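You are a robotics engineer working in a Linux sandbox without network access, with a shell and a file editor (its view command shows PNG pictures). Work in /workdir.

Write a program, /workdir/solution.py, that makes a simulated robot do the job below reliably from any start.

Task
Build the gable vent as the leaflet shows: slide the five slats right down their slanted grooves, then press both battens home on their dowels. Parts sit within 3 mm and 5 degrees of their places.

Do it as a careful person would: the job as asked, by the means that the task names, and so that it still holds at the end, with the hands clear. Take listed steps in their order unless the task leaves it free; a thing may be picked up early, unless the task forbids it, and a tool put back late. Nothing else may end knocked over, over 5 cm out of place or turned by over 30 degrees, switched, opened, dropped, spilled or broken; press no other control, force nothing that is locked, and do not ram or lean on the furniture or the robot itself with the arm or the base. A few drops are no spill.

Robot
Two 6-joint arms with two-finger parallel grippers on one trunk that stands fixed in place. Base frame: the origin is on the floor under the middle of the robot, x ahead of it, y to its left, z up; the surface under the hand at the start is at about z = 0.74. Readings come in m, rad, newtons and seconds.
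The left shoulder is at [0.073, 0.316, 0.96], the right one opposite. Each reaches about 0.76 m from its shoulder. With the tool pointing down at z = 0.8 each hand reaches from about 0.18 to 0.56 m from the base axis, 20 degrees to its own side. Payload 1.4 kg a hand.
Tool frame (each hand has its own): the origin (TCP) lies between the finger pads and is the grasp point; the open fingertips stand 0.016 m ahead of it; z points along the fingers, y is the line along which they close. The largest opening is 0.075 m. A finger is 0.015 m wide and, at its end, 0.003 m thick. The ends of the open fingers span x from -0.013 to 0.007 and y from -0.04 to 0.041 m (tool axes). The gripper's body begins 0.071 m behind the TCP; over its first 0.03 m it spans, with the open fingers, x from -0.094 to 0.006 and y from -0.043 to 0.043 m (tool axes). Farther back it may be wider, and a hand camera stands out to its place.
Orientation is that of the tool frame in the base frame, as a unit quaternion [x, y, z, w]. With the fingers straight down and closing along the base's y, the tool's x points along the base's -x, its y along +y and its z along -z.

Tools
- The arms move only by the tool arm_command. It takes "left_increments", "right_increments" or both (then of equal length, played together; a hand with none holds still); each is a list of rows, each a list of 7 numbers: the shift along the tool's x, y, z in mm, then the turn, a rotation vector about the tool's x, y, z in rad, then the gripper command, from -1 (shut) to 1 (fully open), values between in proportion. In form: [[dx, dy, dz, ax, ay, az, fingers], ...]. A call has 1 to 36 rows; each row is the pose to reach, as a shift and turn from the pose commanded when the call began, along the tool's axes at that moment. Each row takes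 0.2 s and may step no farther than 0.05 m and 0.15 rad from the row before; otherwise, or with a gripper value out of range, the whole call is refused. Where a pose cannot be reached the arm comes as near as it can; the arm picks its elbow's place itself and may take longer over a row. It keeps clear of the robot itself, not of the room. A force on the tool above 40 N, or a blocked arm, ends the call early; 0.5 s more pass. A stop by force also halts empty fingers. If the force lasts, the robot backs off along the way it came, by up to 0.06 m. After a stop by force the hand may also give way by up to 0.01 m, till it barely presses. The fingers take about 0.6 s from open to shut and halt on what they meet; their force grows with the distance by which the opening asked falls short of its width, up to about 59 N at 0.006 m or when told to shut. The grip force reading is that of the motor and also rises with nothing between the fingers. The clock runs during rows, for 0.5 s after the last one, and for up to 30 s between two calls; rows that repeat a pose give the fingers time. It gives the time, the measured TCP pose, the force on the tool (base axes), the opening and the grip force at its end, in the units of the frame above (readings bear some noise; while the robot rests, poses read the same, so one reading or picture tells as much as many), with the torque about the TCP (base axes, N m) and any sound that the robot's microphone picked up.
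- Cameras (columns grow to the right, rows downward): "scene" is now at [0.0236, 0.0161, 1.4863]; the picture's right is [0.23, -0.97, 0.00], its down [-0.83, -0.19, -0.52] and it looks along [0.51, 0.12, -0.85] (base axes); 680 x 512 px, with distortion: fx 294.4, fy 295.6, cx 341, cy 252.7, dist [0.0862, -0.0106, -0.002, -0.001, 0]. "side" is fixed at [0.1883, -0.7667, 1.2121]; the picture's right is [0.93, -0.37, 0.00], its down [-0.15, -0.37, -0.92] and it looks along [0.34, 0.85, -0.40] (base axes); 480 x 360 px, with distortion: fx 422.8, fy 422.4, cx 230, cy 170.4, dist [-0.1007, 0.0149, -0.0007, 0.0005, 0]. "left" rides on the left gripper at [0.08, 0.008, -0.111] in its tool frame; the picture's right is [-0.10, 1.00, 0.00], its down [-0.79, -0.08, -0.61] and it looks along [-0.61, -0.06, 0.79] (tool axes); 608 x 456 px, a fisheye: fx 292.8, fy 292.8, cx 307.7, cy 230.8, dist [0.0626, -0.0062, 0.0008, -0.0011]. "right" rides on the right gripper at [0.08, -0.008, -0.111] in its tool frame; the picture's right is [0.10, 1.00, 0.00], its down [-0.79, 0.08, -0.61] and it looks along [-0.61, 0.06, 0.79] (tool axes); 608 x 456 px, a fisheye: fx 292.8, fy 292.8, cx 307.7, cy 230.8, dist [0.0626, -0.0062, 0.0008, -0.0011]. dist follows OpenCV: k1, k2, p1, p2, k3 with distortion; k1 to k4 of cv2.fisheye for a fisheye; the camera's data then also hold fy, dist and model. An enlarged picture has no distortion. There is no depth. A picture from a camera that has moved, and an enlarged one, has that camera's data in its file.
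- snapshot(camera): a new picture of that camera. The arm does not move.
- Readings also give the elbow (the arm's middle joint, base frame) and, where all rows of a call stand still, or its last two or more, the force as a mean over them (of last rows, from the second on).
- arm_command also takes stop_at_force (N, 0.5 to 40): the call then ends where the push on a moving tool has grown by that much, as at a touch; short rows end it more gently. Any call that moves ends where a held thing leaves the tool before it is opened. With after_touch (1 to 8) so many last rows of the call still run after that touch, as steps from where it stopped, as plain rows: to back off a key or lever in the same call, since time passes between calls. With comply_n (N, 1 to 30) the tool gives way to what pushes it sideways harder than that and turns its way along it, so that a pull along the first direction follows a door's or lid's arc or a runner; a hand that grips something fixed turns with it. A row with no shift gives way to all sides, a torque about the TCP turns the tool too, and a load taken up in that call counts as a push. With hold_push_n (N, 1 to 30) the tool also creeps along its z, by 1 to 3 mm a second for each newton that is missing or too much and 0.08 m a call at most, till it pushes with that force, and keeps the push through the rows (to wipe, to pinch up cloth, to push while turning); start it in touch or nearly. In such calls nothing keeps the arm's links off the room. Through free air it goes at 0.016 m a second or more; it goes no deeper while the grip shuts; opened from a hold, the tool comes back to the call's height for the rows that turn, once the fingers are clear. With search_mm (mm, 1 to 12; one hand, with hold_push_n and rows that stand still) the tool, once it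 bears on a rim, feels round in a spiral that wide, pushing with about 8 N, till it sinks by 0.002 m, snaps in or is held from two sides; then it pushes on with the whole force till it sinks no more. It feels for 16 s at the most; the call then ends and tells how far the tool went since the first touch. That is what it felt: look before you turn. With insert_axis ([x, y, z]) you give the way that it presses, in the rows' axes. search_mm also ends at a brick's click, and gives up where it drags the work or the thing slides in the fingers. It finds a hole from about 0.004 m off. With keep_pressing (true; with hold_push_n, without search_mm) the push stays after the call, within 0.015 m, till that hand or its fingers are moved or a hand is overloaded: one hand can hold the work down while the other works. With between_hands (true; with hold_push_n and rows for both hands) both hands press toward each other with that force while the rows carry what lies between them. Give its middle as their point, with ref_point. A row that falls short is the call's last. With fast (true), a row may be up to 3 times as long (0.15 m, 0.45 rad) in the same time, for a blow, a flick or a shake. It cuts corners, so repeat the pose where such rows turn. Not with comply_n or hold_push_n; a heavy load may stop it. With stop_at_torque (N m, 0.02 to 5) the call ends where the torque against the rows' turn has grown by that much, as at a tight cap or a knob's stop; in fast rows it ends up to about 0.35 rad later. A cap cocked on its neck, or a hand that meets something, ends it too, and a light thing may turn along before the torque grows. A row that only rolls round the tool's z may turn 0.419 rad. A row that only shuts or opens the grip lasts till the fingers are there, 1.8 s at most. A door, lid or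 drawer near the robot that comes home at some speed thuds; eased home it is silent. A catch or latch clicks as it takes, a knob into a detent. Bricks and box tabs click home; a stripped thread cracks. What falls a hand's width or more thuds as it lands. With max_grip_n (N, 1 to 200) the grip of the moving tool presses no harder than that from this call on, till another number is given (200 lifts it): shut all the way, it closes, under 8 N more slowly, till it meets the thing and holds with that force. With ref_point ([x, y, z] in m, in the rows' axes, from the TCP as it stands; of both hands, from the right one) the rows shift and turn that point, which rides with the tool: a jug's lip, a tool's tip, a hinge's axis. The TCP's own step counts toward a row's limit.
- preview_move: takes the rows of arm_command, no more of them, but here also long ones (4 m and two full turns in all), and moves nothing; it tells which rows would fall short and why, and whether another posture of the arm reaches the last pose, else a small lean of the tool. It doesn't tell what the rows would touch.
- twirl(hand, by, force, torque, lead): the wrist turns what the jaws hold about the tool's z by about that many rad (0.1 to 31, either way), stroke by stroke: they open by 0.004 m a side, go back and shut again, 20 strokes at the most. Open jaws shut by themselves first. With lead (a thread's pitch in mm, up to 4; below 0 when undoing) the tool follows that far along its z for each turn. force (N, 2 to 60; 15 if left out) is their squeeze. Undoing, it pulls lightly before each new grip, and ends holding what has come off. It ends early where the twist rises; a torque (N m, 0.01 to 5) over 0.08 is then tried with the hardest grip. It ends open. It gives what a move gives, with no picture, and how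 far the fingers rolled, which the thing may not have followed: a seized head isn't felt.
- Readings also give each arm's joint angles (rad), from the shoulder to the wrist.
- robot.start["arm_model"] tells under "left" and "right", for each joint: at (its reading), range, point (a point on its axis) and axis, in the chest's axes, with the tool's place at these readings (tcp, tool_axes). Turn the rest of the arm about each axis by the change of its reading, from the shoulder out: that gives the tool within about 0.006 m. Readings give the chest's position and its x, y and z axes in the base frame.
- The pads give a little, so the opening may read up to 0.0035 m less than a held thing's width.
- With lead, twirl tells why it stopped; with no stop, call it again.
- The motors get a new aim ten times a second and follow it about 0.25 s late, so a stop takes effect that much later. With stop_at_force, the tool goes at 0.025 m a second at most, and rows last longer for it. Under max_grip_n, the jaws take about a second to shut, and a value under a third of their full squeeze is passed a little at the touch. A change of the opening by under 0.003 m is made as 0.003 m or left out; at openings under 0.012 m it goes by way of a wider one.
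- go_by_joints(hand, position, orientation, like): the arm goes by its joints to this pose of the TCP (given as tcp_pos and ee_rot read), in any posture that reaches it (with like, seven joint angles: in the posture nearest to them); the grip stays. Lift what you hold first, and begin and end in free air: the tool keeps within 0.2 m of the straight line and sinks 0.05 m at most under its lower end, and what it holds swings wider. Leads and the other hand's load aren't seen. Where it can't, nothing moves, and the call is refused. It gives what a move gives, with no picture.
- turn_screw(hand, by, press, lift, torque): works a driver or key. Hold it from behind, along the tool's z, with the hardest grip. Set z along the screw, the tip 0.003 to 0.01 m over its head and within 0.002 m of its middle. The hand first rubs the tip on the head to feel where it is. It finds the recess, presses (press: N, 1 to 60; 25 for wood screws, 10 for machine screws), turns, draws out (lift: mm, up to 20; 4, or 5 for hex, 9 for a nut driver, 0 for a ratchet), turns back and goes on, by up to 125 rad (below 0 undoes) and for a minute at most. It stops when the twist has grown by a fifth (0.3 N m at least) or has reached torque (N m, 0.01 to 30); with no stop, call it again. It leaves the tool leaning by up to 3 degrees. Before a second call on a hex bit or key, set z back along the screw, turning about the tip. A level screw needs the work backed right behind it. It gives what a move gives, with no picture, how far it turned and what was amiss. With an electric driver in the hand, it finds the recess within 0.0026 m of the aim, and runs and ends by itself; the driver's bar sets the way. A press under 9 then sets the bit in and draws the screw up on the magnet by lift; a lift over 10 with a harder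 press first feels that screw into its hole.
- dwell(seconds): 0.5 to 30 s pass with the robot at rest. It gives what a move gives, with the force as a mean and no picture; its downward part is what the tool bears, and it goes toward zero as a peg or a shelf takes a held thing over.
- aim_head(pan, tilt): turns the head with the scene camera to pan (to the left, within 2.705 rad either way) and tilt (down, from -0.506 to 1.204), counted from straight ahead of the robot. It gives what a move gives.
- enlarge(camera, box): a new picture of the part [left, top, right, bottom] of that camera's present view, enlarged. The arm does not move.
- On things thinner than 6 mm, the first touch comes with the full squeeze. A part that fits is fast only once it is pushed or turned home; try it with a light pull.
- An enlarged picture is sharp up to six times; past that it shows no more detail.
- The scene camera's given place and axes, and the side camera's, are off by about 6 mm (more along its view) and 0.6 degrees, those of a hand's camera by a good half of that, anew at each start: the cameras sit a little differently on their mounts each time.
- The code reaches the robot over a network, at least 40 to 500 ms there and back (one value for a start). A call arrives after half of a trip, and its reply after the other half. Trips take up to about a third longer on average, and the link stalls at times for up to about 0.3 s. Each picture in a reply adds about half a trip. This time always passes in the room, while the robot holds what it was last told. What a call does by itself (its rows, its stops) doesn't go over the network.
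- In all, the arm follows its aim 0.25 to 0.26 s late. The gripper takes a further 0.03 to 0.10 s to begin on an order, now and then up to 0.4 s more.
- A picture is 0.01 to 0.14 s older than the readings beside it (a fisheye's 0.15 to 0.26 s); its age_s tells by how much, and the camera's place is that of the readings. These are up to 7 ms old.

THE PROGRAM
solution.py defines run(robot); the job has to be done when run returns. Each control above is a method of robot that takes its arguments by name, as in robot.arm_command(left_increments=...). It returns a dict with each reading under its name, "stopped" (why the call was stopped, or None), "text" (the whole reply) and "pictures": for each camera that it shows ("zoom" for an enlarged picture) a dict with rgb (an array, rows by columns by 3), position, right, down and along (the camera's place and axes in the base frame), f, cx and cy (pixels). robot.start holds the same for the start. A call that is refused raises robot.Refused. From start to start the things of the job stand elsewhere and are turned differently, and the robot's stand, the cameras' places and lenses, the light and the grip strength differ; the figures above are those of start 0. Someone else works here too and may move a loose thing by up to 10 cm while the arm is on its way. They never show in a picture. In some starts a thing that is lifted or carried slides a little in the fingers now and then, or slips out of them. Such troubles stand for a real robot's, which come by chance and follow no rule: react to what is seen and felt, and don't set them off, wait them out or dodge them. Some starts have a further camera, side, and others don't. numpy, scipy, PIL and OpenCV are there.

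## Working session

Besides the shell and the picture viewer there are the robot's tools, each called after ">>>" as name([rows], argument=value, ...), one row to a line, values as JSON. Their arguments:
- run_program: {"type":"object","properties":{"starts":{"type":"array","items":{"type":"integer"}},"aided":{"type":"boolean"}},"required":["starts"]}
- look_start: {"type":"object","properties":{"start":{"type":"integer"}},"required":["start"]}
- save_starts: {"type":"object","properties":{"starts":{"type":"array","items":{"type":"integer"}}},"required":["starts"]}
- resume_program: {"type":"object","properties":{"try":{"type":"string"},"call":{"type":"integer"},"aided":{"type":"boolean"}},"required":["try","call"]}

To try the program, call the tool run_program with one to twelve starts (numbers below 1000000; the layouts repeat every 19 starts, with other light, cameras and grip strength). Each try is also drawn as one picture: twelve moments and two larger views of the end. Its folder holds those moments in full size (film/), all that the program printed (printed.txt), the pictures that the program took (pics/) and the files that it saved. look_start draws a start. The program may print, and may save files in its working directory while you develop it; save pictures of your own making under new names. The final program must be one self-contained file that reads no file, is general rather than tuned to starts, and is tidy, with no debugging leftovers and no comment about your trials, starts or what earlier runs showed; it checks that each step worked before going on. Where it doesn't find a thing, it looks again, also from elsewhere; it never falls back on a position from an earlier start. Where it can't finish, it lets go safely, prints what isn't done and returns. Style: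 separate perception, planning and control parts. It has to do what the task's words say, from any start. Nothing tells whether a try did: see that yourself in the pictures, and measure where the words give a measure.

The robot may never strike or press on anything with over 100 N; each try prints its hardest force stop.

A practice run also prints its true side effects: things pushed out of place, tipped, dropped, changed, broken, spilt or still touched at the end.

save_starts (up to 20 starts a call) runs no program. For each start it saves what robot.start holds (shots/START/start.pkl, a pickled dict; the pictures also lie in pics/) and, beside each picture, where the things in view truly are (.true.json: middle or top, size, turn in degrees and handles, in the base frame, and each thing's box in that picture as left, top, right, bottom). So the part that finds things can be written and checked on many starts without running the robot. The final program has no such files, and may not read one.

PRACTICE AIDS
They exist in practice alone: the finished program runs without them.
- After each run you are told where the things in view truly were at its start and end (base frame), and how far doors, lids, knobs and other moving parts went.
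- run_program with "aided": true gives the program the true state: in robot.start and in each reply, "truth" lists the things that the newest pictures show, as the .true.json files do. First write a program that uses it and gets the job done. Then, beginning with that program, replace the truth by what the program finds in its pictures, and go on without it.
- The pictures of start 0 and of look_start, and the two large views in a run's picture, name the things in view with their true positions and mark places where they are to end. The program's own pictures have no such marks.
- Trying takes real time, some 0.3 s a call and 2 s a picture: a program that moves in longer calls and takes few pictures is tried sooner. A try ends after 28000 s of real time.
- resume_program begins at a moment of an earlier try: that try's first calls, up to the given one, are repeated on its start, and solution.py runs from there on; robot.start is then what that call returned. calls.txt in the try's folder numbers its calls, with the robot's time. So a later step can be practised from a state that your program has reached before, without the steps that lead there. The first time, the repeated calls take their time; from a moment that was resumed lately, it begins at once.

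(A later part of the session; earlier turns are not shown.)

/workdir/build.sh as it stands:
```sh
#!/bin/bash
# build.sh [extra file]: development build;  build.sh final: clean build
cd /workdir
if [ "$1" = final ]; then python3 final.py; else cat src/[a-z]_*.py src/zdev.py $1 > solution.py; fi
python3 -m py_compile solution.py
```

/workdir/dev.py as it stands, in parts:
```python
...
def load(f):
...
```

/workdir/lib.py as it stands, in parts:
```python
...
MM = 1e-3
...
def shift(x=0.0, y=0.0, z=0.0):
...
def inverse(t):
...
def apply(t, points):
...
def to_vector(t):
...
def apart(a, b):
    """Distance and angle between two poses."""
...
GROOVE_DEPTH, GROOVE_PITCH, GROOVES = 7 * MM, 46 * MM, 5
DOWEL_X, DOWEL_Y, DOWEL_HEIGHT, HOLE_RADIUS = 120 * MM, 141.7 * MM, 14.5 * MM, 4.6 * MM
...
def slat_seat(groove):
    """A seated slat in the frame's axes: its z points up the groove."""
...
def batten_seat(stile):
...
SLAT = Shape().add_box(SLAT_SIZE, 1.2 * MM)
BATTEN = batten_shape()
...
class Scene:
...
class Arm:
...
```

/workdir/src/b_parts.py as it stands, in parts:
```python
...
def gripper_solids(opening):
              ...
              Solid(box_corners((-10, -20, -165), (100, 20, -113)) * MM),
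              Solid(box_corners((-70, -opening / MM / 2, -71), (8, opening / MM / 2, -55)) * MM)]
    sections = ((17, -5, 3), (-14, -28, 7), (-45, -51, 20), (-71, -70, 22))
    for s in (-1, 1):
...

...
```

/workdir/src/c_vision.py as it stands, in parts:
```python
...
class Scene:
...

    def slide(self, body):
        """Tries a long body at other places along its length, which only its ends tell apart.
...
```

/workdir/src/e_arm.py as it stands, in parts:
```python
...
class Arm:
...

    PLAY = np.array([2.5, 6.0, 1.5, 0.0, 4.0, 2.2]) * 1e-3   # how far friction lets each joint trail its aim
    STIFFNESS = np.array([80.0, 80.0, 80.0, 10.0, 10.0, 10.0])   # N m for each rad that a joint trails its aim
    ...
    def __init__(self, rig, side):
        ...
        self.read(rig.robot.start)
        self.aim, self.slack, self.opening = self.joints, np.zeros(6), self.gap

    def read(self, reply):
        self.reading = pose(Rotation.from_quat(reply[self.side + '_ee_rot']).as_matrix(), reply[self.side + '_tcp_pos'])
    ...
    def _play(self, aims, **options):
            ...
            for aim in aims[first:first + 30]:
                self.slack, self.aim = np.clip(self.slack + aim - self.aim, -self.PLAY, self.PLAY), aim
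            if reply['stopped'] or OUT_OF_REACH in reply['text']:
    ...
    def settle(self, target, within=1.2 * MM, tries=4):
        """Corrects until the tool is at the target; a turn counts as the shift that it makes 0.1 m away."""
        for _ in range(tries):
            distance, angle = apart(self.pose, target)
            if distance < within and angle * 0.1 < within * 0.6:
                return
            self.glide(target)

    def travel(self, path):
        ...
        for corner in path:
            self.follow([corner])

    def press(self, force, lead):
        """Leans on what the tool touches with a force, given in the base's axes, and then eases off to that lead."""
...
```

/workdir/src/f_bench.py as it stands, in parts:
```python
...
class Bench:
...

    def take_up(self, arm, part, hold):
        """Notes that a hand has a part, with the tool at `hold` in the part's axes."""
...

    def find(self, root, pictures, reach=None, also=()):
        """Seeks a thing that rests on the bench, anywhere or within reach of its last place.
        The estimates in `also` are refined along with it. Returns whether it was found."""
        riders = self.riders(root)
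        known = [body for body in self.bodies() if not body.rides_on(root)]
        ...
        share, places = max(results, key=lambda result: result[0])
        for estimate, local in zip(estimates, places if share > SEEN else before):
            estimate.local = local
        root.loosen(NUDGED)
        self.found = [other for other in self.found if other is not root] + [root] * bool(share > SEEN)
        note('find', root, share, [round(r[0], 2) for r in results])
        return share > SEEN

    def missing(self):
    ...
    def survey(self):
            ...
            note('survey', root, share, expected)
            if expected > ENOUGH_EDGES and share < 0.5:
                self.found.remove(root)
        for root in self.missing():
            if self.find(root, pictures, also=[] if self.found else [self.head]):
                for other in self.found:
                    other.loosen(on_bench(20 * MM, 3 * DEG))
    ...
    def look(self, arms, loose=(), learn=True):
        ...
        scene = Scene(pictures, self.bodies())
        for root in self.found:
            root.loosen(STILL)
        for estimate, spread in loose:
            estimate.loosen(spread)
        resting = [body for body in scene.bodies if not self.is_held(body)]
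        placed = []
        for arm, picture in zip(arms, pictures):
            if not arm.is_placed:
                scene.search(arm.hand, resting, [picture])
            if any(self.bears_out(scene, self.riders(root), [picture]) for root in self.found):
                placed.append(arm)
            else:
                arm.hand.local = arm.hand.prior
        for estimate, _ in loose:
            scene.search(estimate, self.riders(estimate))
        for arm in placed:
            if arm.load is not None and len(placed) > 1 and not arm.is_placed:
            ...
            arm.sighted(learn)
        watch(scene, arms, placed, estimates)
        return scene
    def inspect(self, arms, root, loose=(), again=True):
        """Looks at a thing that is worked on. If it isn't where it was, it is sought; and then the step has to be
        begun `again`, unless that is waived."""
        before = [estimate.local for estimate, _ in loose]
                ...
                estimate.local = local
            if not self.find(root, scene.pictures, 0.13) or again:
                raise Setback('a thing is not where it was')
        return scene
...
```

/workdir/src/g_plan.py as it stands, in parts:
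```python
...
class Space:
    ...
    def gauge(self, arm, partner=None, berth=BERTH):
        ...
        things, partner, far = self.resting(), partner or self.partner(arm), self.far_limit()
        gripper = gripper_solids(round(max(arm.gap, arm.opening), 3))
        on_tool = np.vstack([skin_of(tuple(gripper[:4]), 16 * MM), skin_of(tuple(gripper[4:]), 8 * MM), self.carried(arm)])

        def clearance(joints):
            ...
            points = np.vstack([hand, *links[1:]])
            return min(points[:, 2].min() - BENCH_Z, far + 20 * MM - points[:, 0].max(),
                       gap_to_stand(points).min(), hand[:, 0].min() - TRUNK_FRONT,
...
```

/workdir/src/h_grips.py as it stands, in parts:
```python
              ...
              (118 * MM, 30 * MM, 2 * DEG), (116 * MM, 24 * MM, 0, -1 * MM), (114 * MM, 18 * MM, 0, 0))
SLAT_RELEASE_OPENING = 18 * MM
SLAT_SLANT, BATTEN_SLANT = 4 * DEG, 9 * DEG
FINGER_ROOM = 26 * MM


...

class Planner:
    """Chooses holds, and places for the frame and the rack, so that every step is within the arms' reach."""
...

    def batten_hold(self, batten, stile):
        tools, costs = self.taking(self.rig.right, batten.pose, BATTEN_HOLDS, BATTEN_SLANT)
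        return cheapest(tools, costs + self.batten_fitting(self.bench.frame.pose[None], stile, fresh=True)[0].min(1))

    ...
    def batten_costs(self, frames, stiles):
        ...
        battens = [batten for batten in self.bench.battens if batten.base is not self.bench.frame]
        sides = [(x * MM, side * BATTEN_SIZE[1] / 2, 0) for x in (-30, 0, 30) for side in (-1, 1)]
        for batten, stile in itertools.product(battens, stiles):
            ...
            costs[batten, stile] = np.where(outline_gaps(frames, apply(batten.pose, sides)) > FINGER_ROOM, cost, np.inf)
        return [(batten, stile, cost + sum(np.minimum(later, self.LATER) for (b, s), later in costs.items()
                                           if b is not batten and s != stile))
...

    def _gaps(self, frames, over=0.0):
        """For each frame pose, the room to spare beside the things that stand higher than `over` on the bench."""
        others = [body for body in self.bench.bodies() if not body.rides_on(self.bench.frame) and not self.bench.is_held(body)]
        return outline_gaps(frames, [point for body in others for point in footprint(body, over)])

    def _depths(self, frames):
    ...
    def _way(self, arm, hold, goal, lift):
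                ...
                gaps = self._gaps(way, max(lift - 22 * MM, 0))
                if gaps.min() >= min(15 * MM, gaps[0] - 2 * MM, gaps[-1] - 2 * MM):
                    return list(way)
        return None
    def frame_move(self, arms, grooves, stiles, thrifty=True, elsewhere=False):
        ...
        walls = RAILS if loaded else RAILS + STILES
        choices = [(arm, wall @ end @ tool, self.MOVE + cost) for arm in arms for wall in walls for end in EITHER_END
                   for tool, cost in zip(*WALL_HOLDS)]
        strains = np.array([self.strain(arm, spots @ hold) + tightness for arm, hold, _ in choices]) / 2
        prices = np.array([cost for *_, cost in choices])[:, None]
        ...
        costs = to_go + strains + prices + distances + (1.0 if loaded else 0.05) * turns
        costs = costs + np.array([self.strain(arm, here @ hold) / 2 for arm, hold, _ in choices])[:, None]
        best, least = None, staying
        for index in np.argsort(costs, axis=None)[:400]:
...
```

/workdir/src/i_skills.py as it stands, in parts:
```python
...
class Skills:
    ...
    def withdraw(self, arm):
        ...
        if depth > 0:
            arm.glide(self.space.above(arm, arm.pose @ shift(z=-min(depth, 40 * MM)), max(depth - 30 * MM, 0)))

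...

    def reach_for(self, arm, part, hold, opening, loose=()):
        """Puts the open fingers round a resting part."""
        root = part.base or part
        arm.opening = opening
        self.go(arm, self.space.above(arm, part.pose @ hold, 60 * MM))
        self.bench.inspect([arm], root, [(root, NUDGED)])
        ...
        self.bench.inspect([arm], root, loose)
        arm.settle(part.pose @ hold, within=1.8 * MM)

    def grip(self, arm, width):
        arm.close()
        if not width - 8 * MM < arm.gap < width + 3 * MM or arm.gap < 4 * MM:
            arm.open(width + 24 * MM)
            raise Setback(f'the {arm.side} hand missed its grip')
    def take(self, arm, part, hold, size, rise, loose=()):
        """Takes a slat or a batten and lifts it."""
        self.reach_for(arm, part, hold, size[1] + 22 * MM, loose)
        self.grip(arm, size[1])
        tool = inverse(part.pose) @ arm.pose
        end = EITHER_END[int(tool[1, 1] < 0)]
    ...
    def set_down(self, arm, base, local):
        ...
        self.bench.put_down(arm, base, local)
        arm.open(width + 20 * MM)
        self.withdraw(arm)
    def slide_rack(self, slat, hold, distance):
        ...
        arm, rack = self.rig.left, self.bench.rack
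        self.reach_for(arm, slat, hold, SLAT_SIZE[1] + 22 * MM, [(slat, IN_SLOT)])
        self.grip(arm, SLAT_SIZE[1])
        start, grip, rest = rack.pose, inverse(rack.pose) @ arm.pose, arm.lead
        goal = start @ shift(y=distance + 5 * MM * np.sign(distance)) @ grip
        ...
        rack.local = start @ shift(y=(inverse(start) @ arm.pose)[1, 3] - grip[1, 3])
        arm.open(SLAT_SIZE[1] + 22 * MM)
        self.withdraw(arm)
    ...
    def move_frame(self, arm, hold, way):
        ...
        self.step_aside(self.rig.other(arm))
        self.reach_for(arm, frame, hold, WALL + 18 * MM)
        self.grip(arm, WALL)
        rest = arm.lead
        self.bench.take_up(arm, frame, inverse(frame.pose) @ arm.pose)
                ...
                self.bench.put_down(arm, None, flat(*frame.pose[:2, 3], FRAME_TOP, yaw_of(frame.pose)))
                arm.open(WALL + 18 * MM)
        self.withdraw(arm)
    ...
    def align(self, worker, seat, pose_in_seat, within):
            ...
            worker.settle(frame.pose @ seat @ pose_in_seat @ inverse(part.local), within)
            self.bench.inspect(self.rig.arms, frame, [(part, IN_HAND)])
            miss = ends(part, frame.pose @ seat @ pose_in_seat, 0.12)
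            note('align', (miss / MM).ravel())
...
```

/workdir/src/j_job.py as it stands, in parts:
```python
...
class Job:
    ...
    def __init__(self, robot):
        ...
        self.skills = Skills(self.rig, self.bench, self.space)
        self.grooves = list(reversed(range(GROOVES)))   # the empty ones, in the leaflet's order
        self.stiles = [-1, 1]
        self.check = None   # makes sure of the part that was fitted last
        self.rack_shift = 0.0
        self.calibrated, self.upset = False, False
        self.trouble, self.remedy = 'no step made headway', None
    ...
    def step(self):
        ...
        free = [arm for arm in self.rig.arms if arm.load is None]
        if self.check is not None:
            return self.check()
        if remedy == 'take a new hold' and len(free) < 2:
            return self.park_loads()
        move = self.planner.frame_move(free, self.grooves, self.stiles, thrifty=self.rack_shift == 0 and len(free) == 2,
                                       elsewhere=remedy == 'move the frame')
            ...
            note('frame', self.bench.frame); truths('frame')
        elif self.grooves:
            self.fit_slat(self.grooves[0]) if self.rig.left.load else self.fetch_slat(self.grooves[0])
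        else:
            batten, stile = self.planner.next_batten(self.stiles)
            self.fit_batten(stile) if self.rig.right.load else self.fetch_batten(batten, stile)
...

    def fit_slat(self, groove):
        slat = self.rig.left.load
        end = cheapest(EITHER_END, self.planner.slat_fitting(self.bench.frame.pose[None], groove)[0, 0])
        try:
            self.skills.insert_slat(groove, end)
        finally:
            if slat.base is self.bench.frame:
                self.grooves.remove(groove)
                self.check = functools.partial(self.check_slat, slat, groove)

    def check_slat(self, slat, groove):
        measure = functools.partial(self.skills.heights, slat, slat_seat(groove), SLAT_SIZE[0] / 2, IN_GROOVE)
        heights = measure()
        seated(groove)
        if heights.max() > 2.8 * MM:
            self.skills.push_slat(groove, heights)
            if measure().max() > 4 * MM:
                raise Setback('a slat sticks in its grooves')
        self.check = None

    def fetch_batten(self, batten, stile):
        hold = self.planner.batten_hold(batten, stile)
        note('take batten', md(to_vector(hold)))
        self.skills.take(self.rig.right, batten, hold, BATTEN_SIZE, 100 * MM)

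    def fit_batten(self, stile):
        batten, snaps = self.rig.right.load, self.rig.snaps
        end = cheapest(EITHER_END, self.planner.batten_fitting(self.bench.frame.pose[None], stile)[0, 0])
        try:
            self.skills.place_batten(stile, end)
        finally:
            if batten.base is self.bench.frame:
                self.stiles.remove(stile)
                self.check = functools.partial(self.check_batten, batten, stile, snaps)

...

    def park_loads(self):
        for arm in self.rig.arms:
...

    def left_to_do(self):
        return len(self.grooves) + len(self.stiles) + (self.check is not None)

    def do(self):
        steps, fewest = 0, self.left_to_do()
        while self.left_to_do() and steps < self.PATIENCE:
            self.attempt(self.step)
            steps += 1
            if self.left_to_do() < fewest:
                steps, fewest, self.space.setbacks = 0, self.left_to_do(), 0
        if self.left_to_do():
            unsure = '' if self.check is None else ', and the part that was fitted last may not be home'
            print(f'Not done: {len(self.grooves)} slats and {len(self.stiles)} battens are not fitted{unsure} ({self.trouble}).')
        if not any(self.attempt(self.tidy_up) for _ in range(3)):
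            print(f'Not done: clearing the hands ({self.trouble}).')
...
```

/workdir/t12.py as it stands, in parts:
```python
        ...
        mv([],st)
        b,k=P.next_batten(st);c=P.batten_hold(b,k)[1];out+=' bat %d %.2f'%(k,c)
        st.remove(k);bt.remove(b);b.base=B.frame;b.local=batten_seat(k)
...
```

View /workdir/v/a.png

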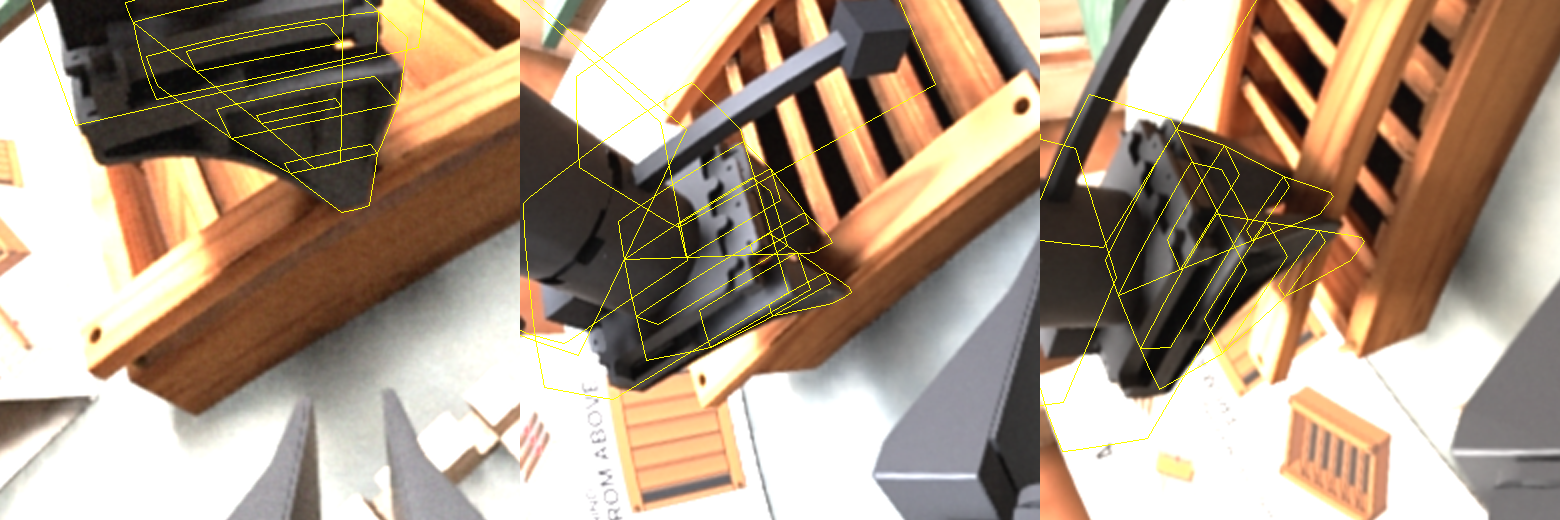

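```bash
cd /workdir && python3 - <<'EOF'
def sub(f,a,b,n=1):
    s=open(f).read(); assert s.count(a)>=1,(f,a); open(f,'w').write(s.replace(a,b) if n==0 else s.replace(a,b,n))
f='src/b_parts.py'
sub(f,"((17, -5, 3), (-14, -28, 7), (-45, -51, 20), (-71, -70, 22))","((17, -5, 3), (-14, -28, 7), (-41, -52, 19), (-53, -91, 22), (-71, -94, 22))")
sub(f,"box_corners((-70, -opening / MM / 2, -71)","box_corners((-90, -opening / MM / 2, -71)")

f='src/h_grips.py'
sub(f,"FINGER_ROOM = 26 * MM\n","")
sub(f,"SLAT_RELEASE_OPENING = 18 * MM\n","SLAT_RELEASE_OPENING = 18 * MM\nPLAY = 18 * MM   # how much wider than a part the fingers stand as they go round it\n")
sub(f,'''class Planner:''','''def crowding(part, tools, width, boxes, size):
    """The cost of the open gripper's nearness to a box on the bench: poses of the box x tool poses in the part's axes."""
    points = skin_of(tuple(gripper_solids(width + PLAY)), 12 * MM)
    points = np.swapaxes(tools[..., :3, :3] @ points.T + tools[..., :3, 3:], -1, -2)
    low = np.ma.masked_where(points[..., 2:].repeat(2, -1) > BENCH_Z + size[2] + 4 * MM - part.pose[2, 3], points[..., :2])
    least, most = (np.reshape(bound(-2).filled(0), (-1, 2)) for bound in (low.min, low.max))
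    boxes = inverse(part.pose) @ boxes
    offsets, halves, axes = boxes[:, None, :2, 3] - (least + most) / 2, (most - least) / 2, boxes[:, :2, :2]
    gaps = np.maximum(np.abs(offsets) - halves - np.abs(axes)[:, None] @ size[:2] / 2,
                      np.abs(offsets @ axes) - halves @ np.abs(axes) - size[:2] / 2).max(-1)
    return np.where(gaps < 2 * MM, np.inf, 100 * np.maximum(8 * MM - gaps, 0)).reshape(-1, *tools.shape[:-2])


class Planner:''')
sub(f,'''    def batten_hold(self, batten, stile):
        tools, costs = self.taking(self.rig.right, batten.pose, BATTEN_HOLDS, BATTEN_SLANT)
        return cheapest(tools, costs + ''','''    def batten_taking(self, batten, frames):
        """The ways to take a batten, and their costs for each frame pose."""
        tools, costs = self.taking(self.rig.right, batten.pose, BATTEN_HOLDS, BATTEN_SLANT)
        other = self.bench.battens[batten is self.bench.battens[0]]
        size = FRAME_SIZE + (0, 0, BATTEN_SIZE[2])
        if other.base is self.bench.frame:
            frames, size = frames @ shift(np.sign(other.local[0, 3]) * 4.5 * MM), size + (9 * MM, 0, 0)
        elif other.base is None:
            costs = costs + np.minimum(crowding(batten, tools, BATTEN_SIZE[1], other.pose[None], BATTEN_SIZE), 1.0)
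        return tools, costs + crowding(batten, tools, BATTEN_SIZE[1], frames, size)

    def batten_hold(self, batten, stile):
        tools, (costs,) = self.batten_taking(batten, self.bench.frame.pose[None])
        return cheapest(tools, costs + ''')
s=open(f).read()
a=s.index("        sides = [(x * MM, side");b=s.index("        return [(batten, stile, cost + sum")
s=s[:a]+'''        for batten in battens:
            taking = None if batten is arm.load else self.batten_taking(batten, frames)[1].min(1)
            for stile in stiles:
                fitting = self.batten_fitting(frames, stile, fresh=taking is not None).min(2)
                costs[batten, stile] = (fitting if taking is None else fitting + taking).min(1)
'''+s[b:]
s=s.replace('''    def _gaps(self, frames, over=0.0):
        """For each frame pose, the room to spare beside the things that stand higher than `over` on the bench."""
        others = [body for body in self.bench.bodies() if not body.rides_on(self.bench.frame) and not self.bench.is_held(body)]
        return outline_gaps(frames, [point for body in others for point in footprint(body, over)])
''','''    def _neighbours(self):
        return [body for body in self.bench.bodies() if not body.rides_on(self.bench.frame) and not self.bench.is_held(body)]

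    def _gaps(self, frames, over=0.0):
        """For each frame pose, the room to spare beside the things that stand higher than `over` on the bench."""
        return outline_gaps(frames, [point for body in self._neighbours() for point in footprint(body, over)])

    @staticmethod
    def _is_free(tool, bodies):
        """Whether a gripper that is open for the frame's wall stays clear of the bodies."""
        points = apply(tool, skin_of(tuple(gripper_solids(WALL + PLAY)), 12 * MM))
        return nearest(points, [(body.pose, solid) for body in bodies for solid in body.shape.solids], 5 * MM) > 4 * MM
''')
s=s.replace('''                if gaps.min() >= min(15 * MM, gaps[0] - 2 * MM, gaps[-1] - 2 * MM):
                    return list(way)''','''                if (gaps.min() >= min(15 * MM, gaps[0] - 2 * MM, gaps[-1] - 2 * MM)
                        and all(self._is_free(place @ hold, self._neighbours()) for place in (*way[2::2], goal))):
                    return list(way)''')
s=s.replace('''        choices = [(arm, wall @ end @ tool, self.MOVE + cost) for arm in arms for wall in walls for end in EITHER_END
                   for tool, cost in zip(*WALL_HOLDS)]
''','''        grips = [(wall @ end @ tool, self.MOVE + cost) for wall in walls for end in EITHER_END for tool, cost in zip(*WALL_HOLDS)]
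        in_the_way = self._neighbours() + [batten for batten in self.bench.battens if batten.base is self.bench.frame]
        choices = [(arm, hold, cost) for hold, cost in grips for arm in arms]
''')
s=s.replace('''        costs = costs + np.array([self.strain(arm, here @ hold) / 2 for arm, hold, _ in choices])[:, None]
''','''        costs = costs + np.array([self.strain(arm, here @ hold) / 2 if self._is_free(here @ hold, in_the_way) else np.inf
                                  for arm, hold, _ in choices])[:, None]
''')
open(f,'w').write(s)

f='src/e_arm.py'
sub(f,"        self.aim, self.slack, self.opening = self.joints, np.zeros(6), self.gap\n","        self.aim, self.slack, self.opening = self.joints, np.zeros(6), self.gap\n        self.free_lead = np.zeros(6)\n")
sub(f,'''            self.follow([corner])
''','''            self.follow([corner])
        self.free_lead = self.lead
''')
sub(f,'''        for _ in range(tries):
            distance, angle = apart(self.pose, target)
            if distance < within and angle * 0.1 < within * 0.6:
                return
            self.glide(target)
''','''        last = np.inf
        for _ in range(tries):
            distance, angle = apart(self.pose, target)
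            if distance < within and angle * 0.1 < within * 0.6:
                return
            if distance > max(0.85 * last, 8 * MM):
                raise Setback(f'something is in the way of the {self.side} hand')
            last = distance
            self.glide(target)
''')
f='src/i_skills.py'
sub(f,"max(depth - 30 * MM, 0)))","max(depth - 30 * MM, 0)), lead=arm.free_lead)")
sub(f,'''    def reach_for(self, arm, part, hold, opening, loose=()):
        """Puts the open fingers round a resting part."""
        root = part.base or part
        arm.opening = opening
''','''    def grip(self, arm, part, hold, width, loose=()):
        """Puts the open fingers round a resting part and shuts them."""
        root = part.base or part
        arm.opening = width + PLAY
''')
sub(f,'''        arm.settle(part.pose @ hold, within=1.8 * MM)

    def grip(self, arm, width):
        arm.close()
''','''        if apart(arm.pose, part.pose @ hold @ shift(z=-6 * MM))[0] > 11 * MM:
            raise Setback(f'something is in the way of the {arm.side} hand')
        arm.settle(part.pose @ hold, within=1.8 * MM)
        arm.close()
''')
sub(f,"arm.open(width + 24 * MM)","arm.open(width + PLAY)")
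sub(f,'''        self.reach_for(arm, part, hold, size[1] + 22 * MM, loose)
        self.grip(arm, size[1])
''','''        self.grip(arm, part, hold, size[1], loose)
''')
sub(f,'''        self.reach_for(arm, slat, hold, SLAT_SIZE[1] + 22 * MM, [(slat, IN_SLOT)])
        self.grip(arm, SLAT_SIZE[1])
''','''        self.grip(arm, slat, hold, SLAT_SIZE[1], [(slat, IN_SLOT)])
''')
sub(f,"arm.open(SLAT_SIZE[1] + 22 * MM)","arm.open(SLAT_SIZE[1] + PLAY)")
sub(f,'''        self.reach_for(arm, frame, hold, WALL + 18 * MM)
        self.grip(arm, WALL)
''','''        self.grip(arm, frame, hold, WALL)
''')
sub(f,"arm.open(WALL + 18 * MM)","arm.open(WALL + PLAY)")
sub(f,"arm.open(width + 20 * MM)","arm.open(width + PLAY)")
sub(f,'''            self.bench.inspect(self.rig.arms, frame, [(part, IN_HAND)])
            miss = ends''','''            if self.bench.belies(self.bench.inspect(self.rig.arms, frame, [(part, IN_HAND)]), part, 0.58):
                raise Setback('the held part is not to be made out')
            miss = ends''')
f='src/f_bench.py'
sub(f,'''        for root in self.found:
            root.loosen(STILL)
        for estimate, spread in loose:
            estimate.loosen(spread)
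        resting = [body for body in scene.bodies if not self.is_held(body)]
        placed = []
        for arm, picture in zip(arms, pictures):
            if not arm.is_placed:
                scene.search(arm.hand, resting, [picture])
            if any(''','''        resting = [body for body in scene.bodies if not self.is_held(body)]
        placed, shifted = [], False
        for arm, picture in zip(arms, pictures):
            if not arm.is_placed:
                scene.search(arm.hand, resting, [picture])
            shifted |= scene.search_wider(arm.hand, Calibration.WIDEST, resting, [picture])
            if any(''')
sub(f,'''        for estimate, _ in loose:
            scene.search(estimate, self.riders(estimate))
''','''        for root in self.found:
            root.loosen(NUDGED if shifted else STILL)
        for estimate, spread in loose:
            scene.search(estimate.loosen(spread), self.riders(estimate))
''')
sub(f,'''        watch(scene''','''        if shifted: note('shifted')
        watch(scene''')
f='src/c_vision.py'
sub(f,'''    def slide(self, body):''','''    def search_wider(self, estimate, spread, bodies, pictures):
        """Where the fit is poor, seeks an estimate once more with a wider spread. Returns whether that clearly helped."""
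        share, start, usual = self.support(bodies, pictures)[0], estimate.local, estimate.spread
        if share < 0.76:
            estimate.spread = spread
            self.search(estimate, bodies, pictures)
            estimate.spread = usual
            if self.support(bodies, pictures)[0] < share + 0.09:
                estimate.local = start
        return estimate.local is not start

    def slide(self, body):''')
EOF
sed -i 's/^    PLAY = np.array/    TRAIL = np.array/; s/self\.PLAY/self.TRAIL/g' src/e_arm.py
sed -i "s/c=P.batten_hold(b,k)\[1\]/c=min(x[2][0] for x in P.batten_costs(B.frame.pose[None],st) if x[0] is b and x[1]==k)/" t12.py
time python3 t12.py
```

```text
0 front 0.276 (522,93,804|-77) slat 0.00 0.08 pull 70 (0.00) bat 1 3.20 ->l[   0 -143](456,-40,804|-80) bat -1 0.40 4s
1 front 0.276 (495,-68,804|-82) slat 0.17 0.18 pull 110 (0.17) bat -1 0.90 bat 1 0.20 1s
2 front 0.276 (506,-95,804|-89) ->r[   0 -143](494,-80,844|-90) slat 0.17 0.14 pull 70 (0.19) bat -1 0.90 bat 1 0.20 2s
3 front 0.276 (499,30,804|-11) ->r[   0 -143](480,40,844|-60) slat 0.11 0.69 pull 60 (0.17) bat -1 1.15 bat 1 0.40 3s
4 front 0.288 (538,-12,804|-88) ->r[   0 -143](505,-20,844|-80) slat 0.02 0.14 pull 60 (0.02) bat -1 1.20 bat 1 0.20 1s
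5 front 0.276 (485,8,804|-97) ->r[   0 -143](493,-70,844|-80) slat 0.17 0.28 pull 70 (0.17) bat 1 0.63 bat -1 0.43 2s
6 front 0.228 (425,9,804|80) ->r[-118    0](363,-0,844|180) slat 0.00 0.00 pull 120 (0.00) bat -1 0.70 bat 1 0.30 2s
7 front 0.280 (522,113,804|-96) ->l[   0 -143](497,80,844|-100) slat 0.00 0.14 pull 120 (0.00) bat 1 2.70 ->l[   0 -143](441,-60,804|-90) bat -1 0.40 3s
8 front 0.330 (576,-21,804|6) ->r[-118  -40](510,-50,844|-80) slat 0.17 0.14 pull 80 (0.17) bat -1 1.00 bat 1 0.20 3s
9 front 0.334 (554,-67,804|-68) ->r[   0 -143](514,-60,844|-80) slat 0.19 0.14 pull 70 (0.44) bat -1 0.90 bat 1 0.20 2s
10 front 0.276 (514,29,804|78) ->l[  0 143](388,20,844|-180) slat 0.00 0.00 pull 0 (0.25) bat 1 1.21 bat -1 1.08 3s
11 front 0.296 (504,-128,804|-81) slat 0.63 0.35 pull 60 (0.63) bat 1 0.60 bat -1 0.40 2s
12 front 0.274 (527,-114,804|84) ->r[-118    0](386,-100,844|180) slat 0.00 0.00 pull 90 (0.00) bat 1 0.76 bat -1 0.26 1s
13 front 0.286 (463,14,804|-84) slat 0.00 0.59 pull 90 (0.00) bat 1 2.29 bat -1 1.96 1s
14 front 0.284 (512,85,804|-88) slat 0.00 0.14 pull 50 (0.00) bat 1 2.90 ->l[   0 -143](445,-60,804|-90) bat -1 0.40 2s
15 front 0.338 (557,-111,804|77) ->r[  0 143](550,-110,844|110) ->r[  0 143](473,-110,844|-180) slat 0.17 0.00 pull 50 (0.41) bat 1 2.70 ->r[  0 143](475,-140,804|170) bat -1 1.86 4s
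16 front 0.284 (497,42,804|14) ->r[   0 -143](488,30,844|-60) slat 0.17 0.54 pull 90 (0.17) bat 1 1.10 bat -1 0.70 3s
17 front 0.270 (472,26,804|-175) slat 0.00 0.00 pull 110 (0.00) bat 1 2.50 ->l[   0 -143](405,-90,804|-180) bat -1 0.40 2s
18 front 0.286 (475,58,804|-84) ->l[   0 -143](507,50,844|-60) slat 0.17 0.17 pull 40 (0.17) bat 1 1.70 bat -1 1.00 3s
real	0m44.304s
user	0m43.051s
sys	0m1.207s
```

```bash
cd /workdir && grep -v preview runs/024_start29/out.txt | awk '{c=substr($1,2)+0; if(c>=202 && c<=223)print}' | cut -c1-170 | head -40; echo; grep -v preview runs/023_start29/out.txt | tail -22 | cut -c1-170;  python3 mos.py v/a.png 3 0.55 runs/024_start29/look206.jpg runs/024_start29/look21[0-9].jpg runs/024_start29/look220.jpg
```

```text
#202 look l[ 0.1 -1.3  0.7  0.2  0.2  0.3] r[ 0.1  0.   0.   0.  -0.  -0. ] slat0:0.98(14)/0.98(8) batten0:0.82(49)/0.00(0) frame:0.92(201)/0.95(105)
#202 heights [-0.2 -0. ] 0.979 23.5
#202    truth seat [ 1.4  0.6 -0.6] 45
#202 take batten [   0.    0.   13.    0.  180.    0.]
#206 look r[-1.3  0.6 -1.2 -0.2 -0.2  0.3] batten1:0.00(17) batten0:0.95(49) frame:0.93(104)
#206 find batten1@(405,-287,748|16.7) 0.903 [0.9 0.72 0.9 0.9 0.9]
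#206 SETBACK a thing is not where it was
#209     glide r 3 [-0.  -0.7  2.7 -0.   0.2 -0.2] [ 0.  -0.2 -0.2] room 0.41
#215 survey rack@(460,375,787|-59.0) 0 0
#215 survey batten0@(583,-373,748|-0.9) 0.964 95.4
#215 survey frame@(389,5,804|179.5) 0.956 264
#215 survey batten1@(405,-287,748|16.7) 0.764 55.7
#215 take batten [   0.    0.   13.    0.  180.    0.]
#218 look r[-1.5  0.8 -1.7 -0.2 -0.4  0.1] batten1:0.79(17) batten0:0.96(31) frame:0.90(109)
#219     glide r 5 [ 0.5  0.8 -0.5 -0.1  0.1 -0.3] [-0.3 -0.1  0.7] room 0.88
#220 look r[-0.1 -0.2  0.  -0.1  0.1 -0. ] batten0:0.93(31) frame:0.80(96) batten1:0.83(14)
#221     glide r 1 [ 0.3  0.   0.4  0.1  0.1 -0.1] [-0.4  0.   1. ] room 0.90
#223     glide r 8 [-1.6 -0.5  2.6 -0.1 -0.2 -0.1] [-0.5 -0.1 -1.2] room 0.59

#208 heights [-0.5 -0.1] 0.947 25.3
#208    truth seat [-0.1 -0.1  0.1] 45
#208 take batten 0 [   0.    0.   13.    0.  180.    0.]
#212 look r[-1.5  0.2 -2.2 -0.2 -0.3  0.1] batten1:0.80(17) batten0:0.96(49) frame:0.90(121)
#213     glide r 5 [-0.7  0.2 -1.   0.   0.  -0.2] [-0.5 -0.3  1.2] room 0.70
#214 look r[-0.1 -0.1  0.3 -0.   0.  -0. ] batten0:0.94(46) frame:0.82(98)
#214 find batten1@(456,-254,748|15.3) 0.912 [0.91 0.91 0.91 0.81 0.91]
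#214 SETBACK a thing is not where it was
#216     glide r 7 [-1.8 -0.7  2.1  0.2 -0.3 -0.1] [-1.4  0.2 -0.5] room 0.39
#224 survey rack@(459,377,787|-59.3) 0 0
#224 survey batten0@(583,-374,748|-0.9) 0.965 95.3
#224 survey frame@(465,16,804|-170.7) 0.966 294
#224 survey batten1@(456,-254,748|15.3) 0.472 65.6
#224 find batten1@(415,-265,748|15.6) 0.952 [0.95 0.83 0.61 0.84 0.49]
#224 take batten 0 [   0.    0.   13.    0.  180.    0.]
#227 look r[-1.9 -1.2 -1.9 -0.3 -0.6  0.2] batten1:0.83(17) batten0:0.96(40) frame:0.90(123)
#228     glide r 5 [ 0.1  0.8 -0.7 -0.1  0.2  0.2] [ 0.3  0.8  2.3] room 0.84
#229 look r[-0.2 -0.3  0.5 -0.  -0.  -0. ] batten0:0.93(39) frame:0.75(100) batten1:0.81(14)
#230     glide r 1 [ 1.2 -0.5  0.8  0.  -0.  -0.2] [ 1.   0.1  0.1] room 0.87
#232   ! arm_command stopped in row 5 (right hand): the held thing left the tool; the commanded pose is now the measured one
#232 SETBACK the right hand has lost its load
#233     glide r 5 [-0.5 -0.6  1.9  0.  -0.2 -0. ] [-0.5 -0.3 -0.3] room 0.53
```

View /workdir/v/a.png

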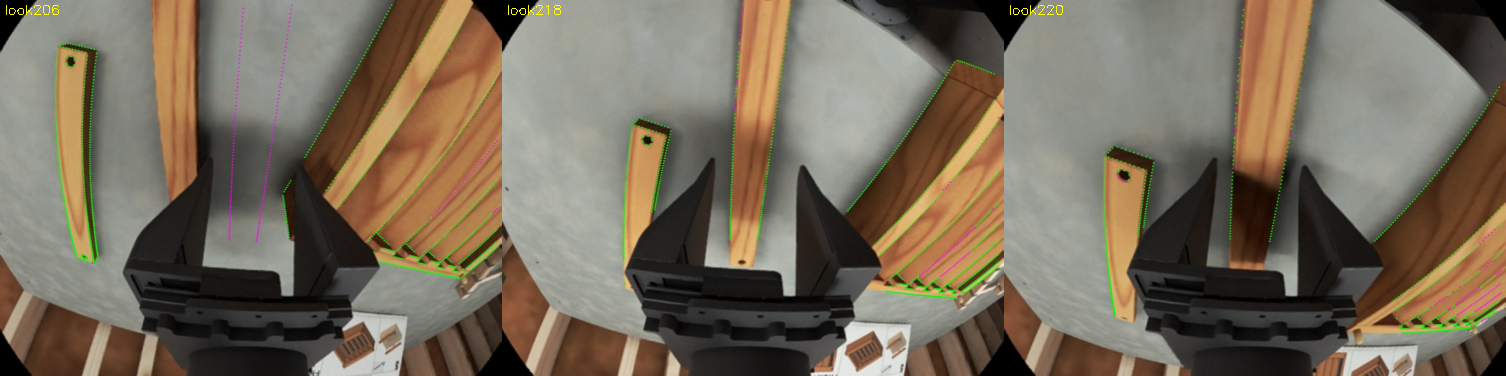

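```bash
cd /workdir && python3 - <<'EOF'
def sub(f,a,b,n=1):
    s=open(f).read(); assert s.count(a)>=1,(f,a); open(f,'w').write(s.replace(a,b) if n==0 else s.replace(a,b,n))
f='src/f_bench.py'
sub(f,'''    def find(self, root, pictures, reach=None, also=()):
        """Seeks a thing that rests on the bench, anywhere or within reach of its last place.
        The estimates in `also` are refined along with it. Returns whether it was found."""
''','''    def find(self, root, pictures, reach=None, also=(), least=SEEN):
        """Seeks a thing that rests on the bench, anywhere or within reach of its last place.
        The estimates in `also` are refined along with it. Returns whether it was found with more than the `least` support."""
        if root.shape is SLAT:
            return self.find_slat(root, pictures)
''')
sub(f,"places if share > SEEN else before","places if share > least else before")
sub(f,'''        self.found = [other for other in self.found if other is not root] + [root] * bool(share > SEEN)
        note('find', root, share, [round(r[0], 2) for r in results])
        return share > SEEN
''','''        if share > least and root not in self.found:
            self.found.append(root)
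        note('find', root, share, [round(r[0], 2) for r in results])
        return share > least

    def find_slat(self, slat, pictures):
        """Seeks a fallen slat in the rack's empty slots and in the next groove."""
        places = [(self.rack, slot, (12 * MM, *IN_SLOT[1:])) for slot in self.empty_slots()]
        places += [(self.frame, slat_seat(groove), IN_GROOVE) for groove in self.empty_grooves()[:1]]
        results = [(SEEN, None, slat.local)]
        for slat.base, slat.local, spread in places:
            scene = Scene(pictures, self.bodies())
            scene.search(slat.loosen(spread), [slat])
            share, expected = scene.support([slat])
            results.append((share * min(1, expected / ENOUGH_EDGES), slat.base, slat.local if slat.base is self.rack else slat.prior))
        _, slat.base, slat.local = max(results, key=lambda result: result[0])
        note('find slat', slat, [round(r[0], 2) for r in results])
        return slat.base is not None
''')
sub(f,'''            if expected > ENOUGH_EDGES and share < 0.5:
                self.found.remove(root)
''','''            if expected > ENOUGH_EDGES and share < 0.5:
                self.found.remove(root)
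            elif expected > ENOUGH_EDGES and share < 0.88:
                self.find(root, pictures, 0.13, least=share + 0.08)
''')
sub(f,'''            if self.find(root, pictures, also=[] if self.found else [self.head]):
''','''            if self.find(root, pictures, also=[] if self.found else [self.head]) and self.front is None:
''')
sub(f,'''        """Looks at a thing that is worked on. If it isn't where it was, it is sought; and then the step has to be
        begun `again`, unless that is waived."""''','''        """Looks at a thing that is worked on. If it isn't where it was, it counts as missing and the step has to be
        begun `again`; or else it is sought nearby."""''')
sub(f,'''            if not self.find(root, scene.pictures, 0.13) or again:
                raise''','''            if again or not self.find(root, scene.pictures, 0.13):
                self.found.remove(root)
                raise''')
sub(f,'''    def take_up(self''','''    def fitted(self):
        """The parts on the frame, each with its groove or stile."""
        return {part: int(np.sign(part.local[0, 3])) if part.shape is BATTEN
                else round((part.local[1, 3] - slat_seat(0)[1, 3]) / GROOVE_PITCH)
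                for part in self.slats + self.battens if part.base is self.frame}

    def empty_grooves(self):
        """In the leaflet's order."""
        return [groove for groove in reversed(range(GROOVES)) if groove not in map(self.fitted().get, self.slats)]

    def empty_stiles(self):
        return [stile for stile in (-1, 1) if stile not in map(self.fitted().get, self.battens)]

    def take_up(self''')

f='src/j_job.py'
sub(f,'''        self.grooves = list(reversed(range(GROOVES)))   # the empty ones, in the leaflet's order
        self.stiles = [-1, 1]
        self.check = None   # makes sure of the part that was fitted last
''','''        self.home = []        # the parts that have been seen to sit right
        self.snaps_then = 0   # snaps heard up to the last of them
''')
sub(f,'''        if self.check is not None:
            return self.check()
''','''        grooves, stiles = self.bench.empty_grooves(), self.bench.empty_stiles()
        for part, seat in self.bench.fitted().items():
            if part not in self.home:
                return self.check_slat(part, seat) if part.shape is SLAT else self.check_batten(part, seat)
''')
s=open(f).read()
s=s.replace("frame_move(free, self.grooves, self.stiles","frame_move(free, grooves, stiles").replace('''        elif self.grooves:
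            self.fit_slat(self.grooves[0]) if self.rig.left.load else self.fetch_slat(self.grooves[0])''','''        elif grooves:
            self.fit_slat(grooves[0]) if self.rig.left.load else self.fetch_slat(grooves[0])''').replace("next_batten(self.stiles)","next_batten(stiles)")
a=s.index("    def fit_slat(self");b=s.index("    def park_loads(")
s=s[:a]+'''    def fit_slat(self, groove):
        self.skills.insert_slat(groove, cheapest(EITHER_END, self.planner.slat_fitting(self.bench.frame.pose[None], groove)[0, 0]))

    def check_slat(self, slat, groove):
        measure = functools.partial(self.skills.heights, slat, slat_seat(groove), SLAT_SIZE[0] / 2, IN_GROOVE)
        heights = measure()
        seated(groove)
        if heights.max() > 2.8 * MM:
            self.skills.push_slat(groove, heights)
            if measure().max() > 4 * MM:
                raise Setback('a slat sticks in its grooves')
        self.tick_off(slat)

    def fetch_batten(self, batten, stile):
        hold = self.planner.batten_hold(batten, stile)
        note('take batten', md(to_vector(hold)))
        self.skills.take(self.rig.right, batten, hold, BATTEN_SIZE, 100 * MM)

    def fit_batten(self, stile):
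        self.skills.place_batten(stile, cheapest(EITHER_END, self.planner.batten_fitting(self.bench.frame.pose[None], stile)[0, 0]))

    def check_batten(self, batten, stile):
        heights = self.skills.heights(batten, batten_seat(stile), DOWEL_Y, ON_DOWELS)
        truths('batten')
        if heights.max() < (3.5 if self.rig.snaps > self.snaps_then else 1.0) * MM:
            self.tick_off(batten)
        else:
            self.skills.push_batten(stile, heights)

    def tick_off(self, part):
        self.home.append(part)
        self.snaps_then, self.steps, self.space.setbacks = self.rig.snaps, 0, 0

'''+s[b:]
a=s.index("    def left_to_do(self");b=s.index("        if not any(self.attempt(self.tidy_up)")
s=s[:a]+'''    def left_to_do(self):
        """How many slats and how many battens are not known to be home."""
        return [sum(part not in self.home for part in parts) for parts in (self.bench.slats, self.bench.battens)]

    def do(self):
        while any(self.left_to_do()) and self.steps < self.PATIENCE:
            self.steps += 1
            self.attempt(self.step)
        if any(self.left_to_do()):
            print('Not done: {} of the slats and {} of the battens are not home ({}).'.format(*self.left_to_do(), self.trouble))
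'''+s[b:]
s=s.replace("        self.rack_shift = 0.0\n","        self.steps = 0        # steps taken since then\n        self.rack_shift = 0.0\n")
open(f,'w').write(s)
EOF
./build.sh; sed -n '/def survey/,/def look/p' src/f_bench.py
```

```text
    def survey(self):
        """Checks on everything with the head camera and seeks what is missing. Learns how this camera truly stands."""
        pictures = self.head_pictures()
        scene = Scene(pictures, self.bodies())
        for root in list(self.found):
            scene.refine([root.loosen(NUDGED)], self.riders(root))
            share, expected = scene.support(self.riders(root)) if self.riders(root) else (0, 0)
            root.local = root.prior
            note('survey', root, share, expected)
            if expected > ENOUGH_EDGES and share < 0.5:
                self.found.remove(root)
            elif expected > ENOUGH_EDGES and share < 0.88:
                self.find(root, pictures, 0.13, least=share + 0.08)
        for root in self.missing():
            if self.find(root, pictures, also=[] if self.found else [self.head]) and self.front is None:
                for other in self.found:
                    other.loosen(on_bench(20 * MM, 3 * DEG))
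                Scene(pictures, self.bodies()).refine([self.head, *self.found])

    def look(self, arms, loose=(), learn=True):
```

```bash
cd /workdir && python3 - <<'EOF'
def sub(f,a,b,n=1):
    s=open(f).read(); assert s.count(a)>=1,(f,a); open(f,'w').write(s.replace(a,b) if n==0 else s.replace(a,b,n))
f='src/g_plan.py'
sub(f,'''        gripper = gripper_solids(round(max(arm.gap, arm.opening), 3))
''','''        floor = THINGS_TOP if self.bench.missing() else BENCH_Z
        gripper = gripper_solids(round(max(arm.gap, arm.opening), 3))
''')
sub(f,"points[:, 2].min() - BENCH_Z,","points[:, 2].min() - floor,")
EOF
cat > inj1.py <<'EOF'

# ---- fault injection (development only)
_cnt={}
def _hit(k):
    _cnt[k]=_cnt.get(k,0)+1;return _cnt[k]
def _drop(arm):
    arm.open(arm.gap+14*MM);load,arm.load=arm.load,None
    arm.glide(arm.pose@shift(z=-25*MM));arm.close();arm.load=load
    note('INJECTED DROP',arm.gap);truths('slat' if arm.side=='left' else 'batten')
    raise Setback('injected')
_glide=Arm.glide
def _glide2(self,*t,**k):
    if self.load is not None and len(t)==2 and self.load.shape is SLAT:
        n=_hit('lift slat')
        if n in(1,3):
            _glide(self,shift(z=(12 if n==1 else 40)*MM)@self.pose);_drop(self)
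    if self.load is not None and len(t)==5 and self.load.shape is SLAT:
        if _hit('entry')==3: _glide(self,*t,**k);_drop(self)
    if self.load is not None and len(t)==2 and self.load.shape is BATTEN:
        if _hit('lift batten')==1: _glide(self,*t,**k);_drop(self)
    return _glide(self,*t,**k)
Arm.glide=_glide2
_fs=Job.fit_slat
def _fs2(self,g):
    if g==1 and _hit('park slat')==1: note('INJECTED PARK');return self.park_loads()
    return _fs(self,g)
Job.fit_slat=_fs2
_fb=Job.fit_batten
def _fb2(self,g):
    if _hit('park batten')==2: note('INJECTED PARK');return self.park_loads()
    return _fb(self,g)
Job.fit_batten=_fb2
_press=Arm.press
def _press2(self,f,l):
    if self.load is not None and _hit('press')<=3: return
    return _press(self,f,l)
Arm.press=_press2
_h=Skills.heights
def _h2(self,part,*a):
    h=_h(self,part,*a)
    if part.shape is SLAT and _hit('heights')in(1,6): note('INJECTED STUCK');return h+(3*MM,4*MM)
    return h
Skills.heights=_h2
EOF
./build.sh inj1.py
```

```text
(no output)
```

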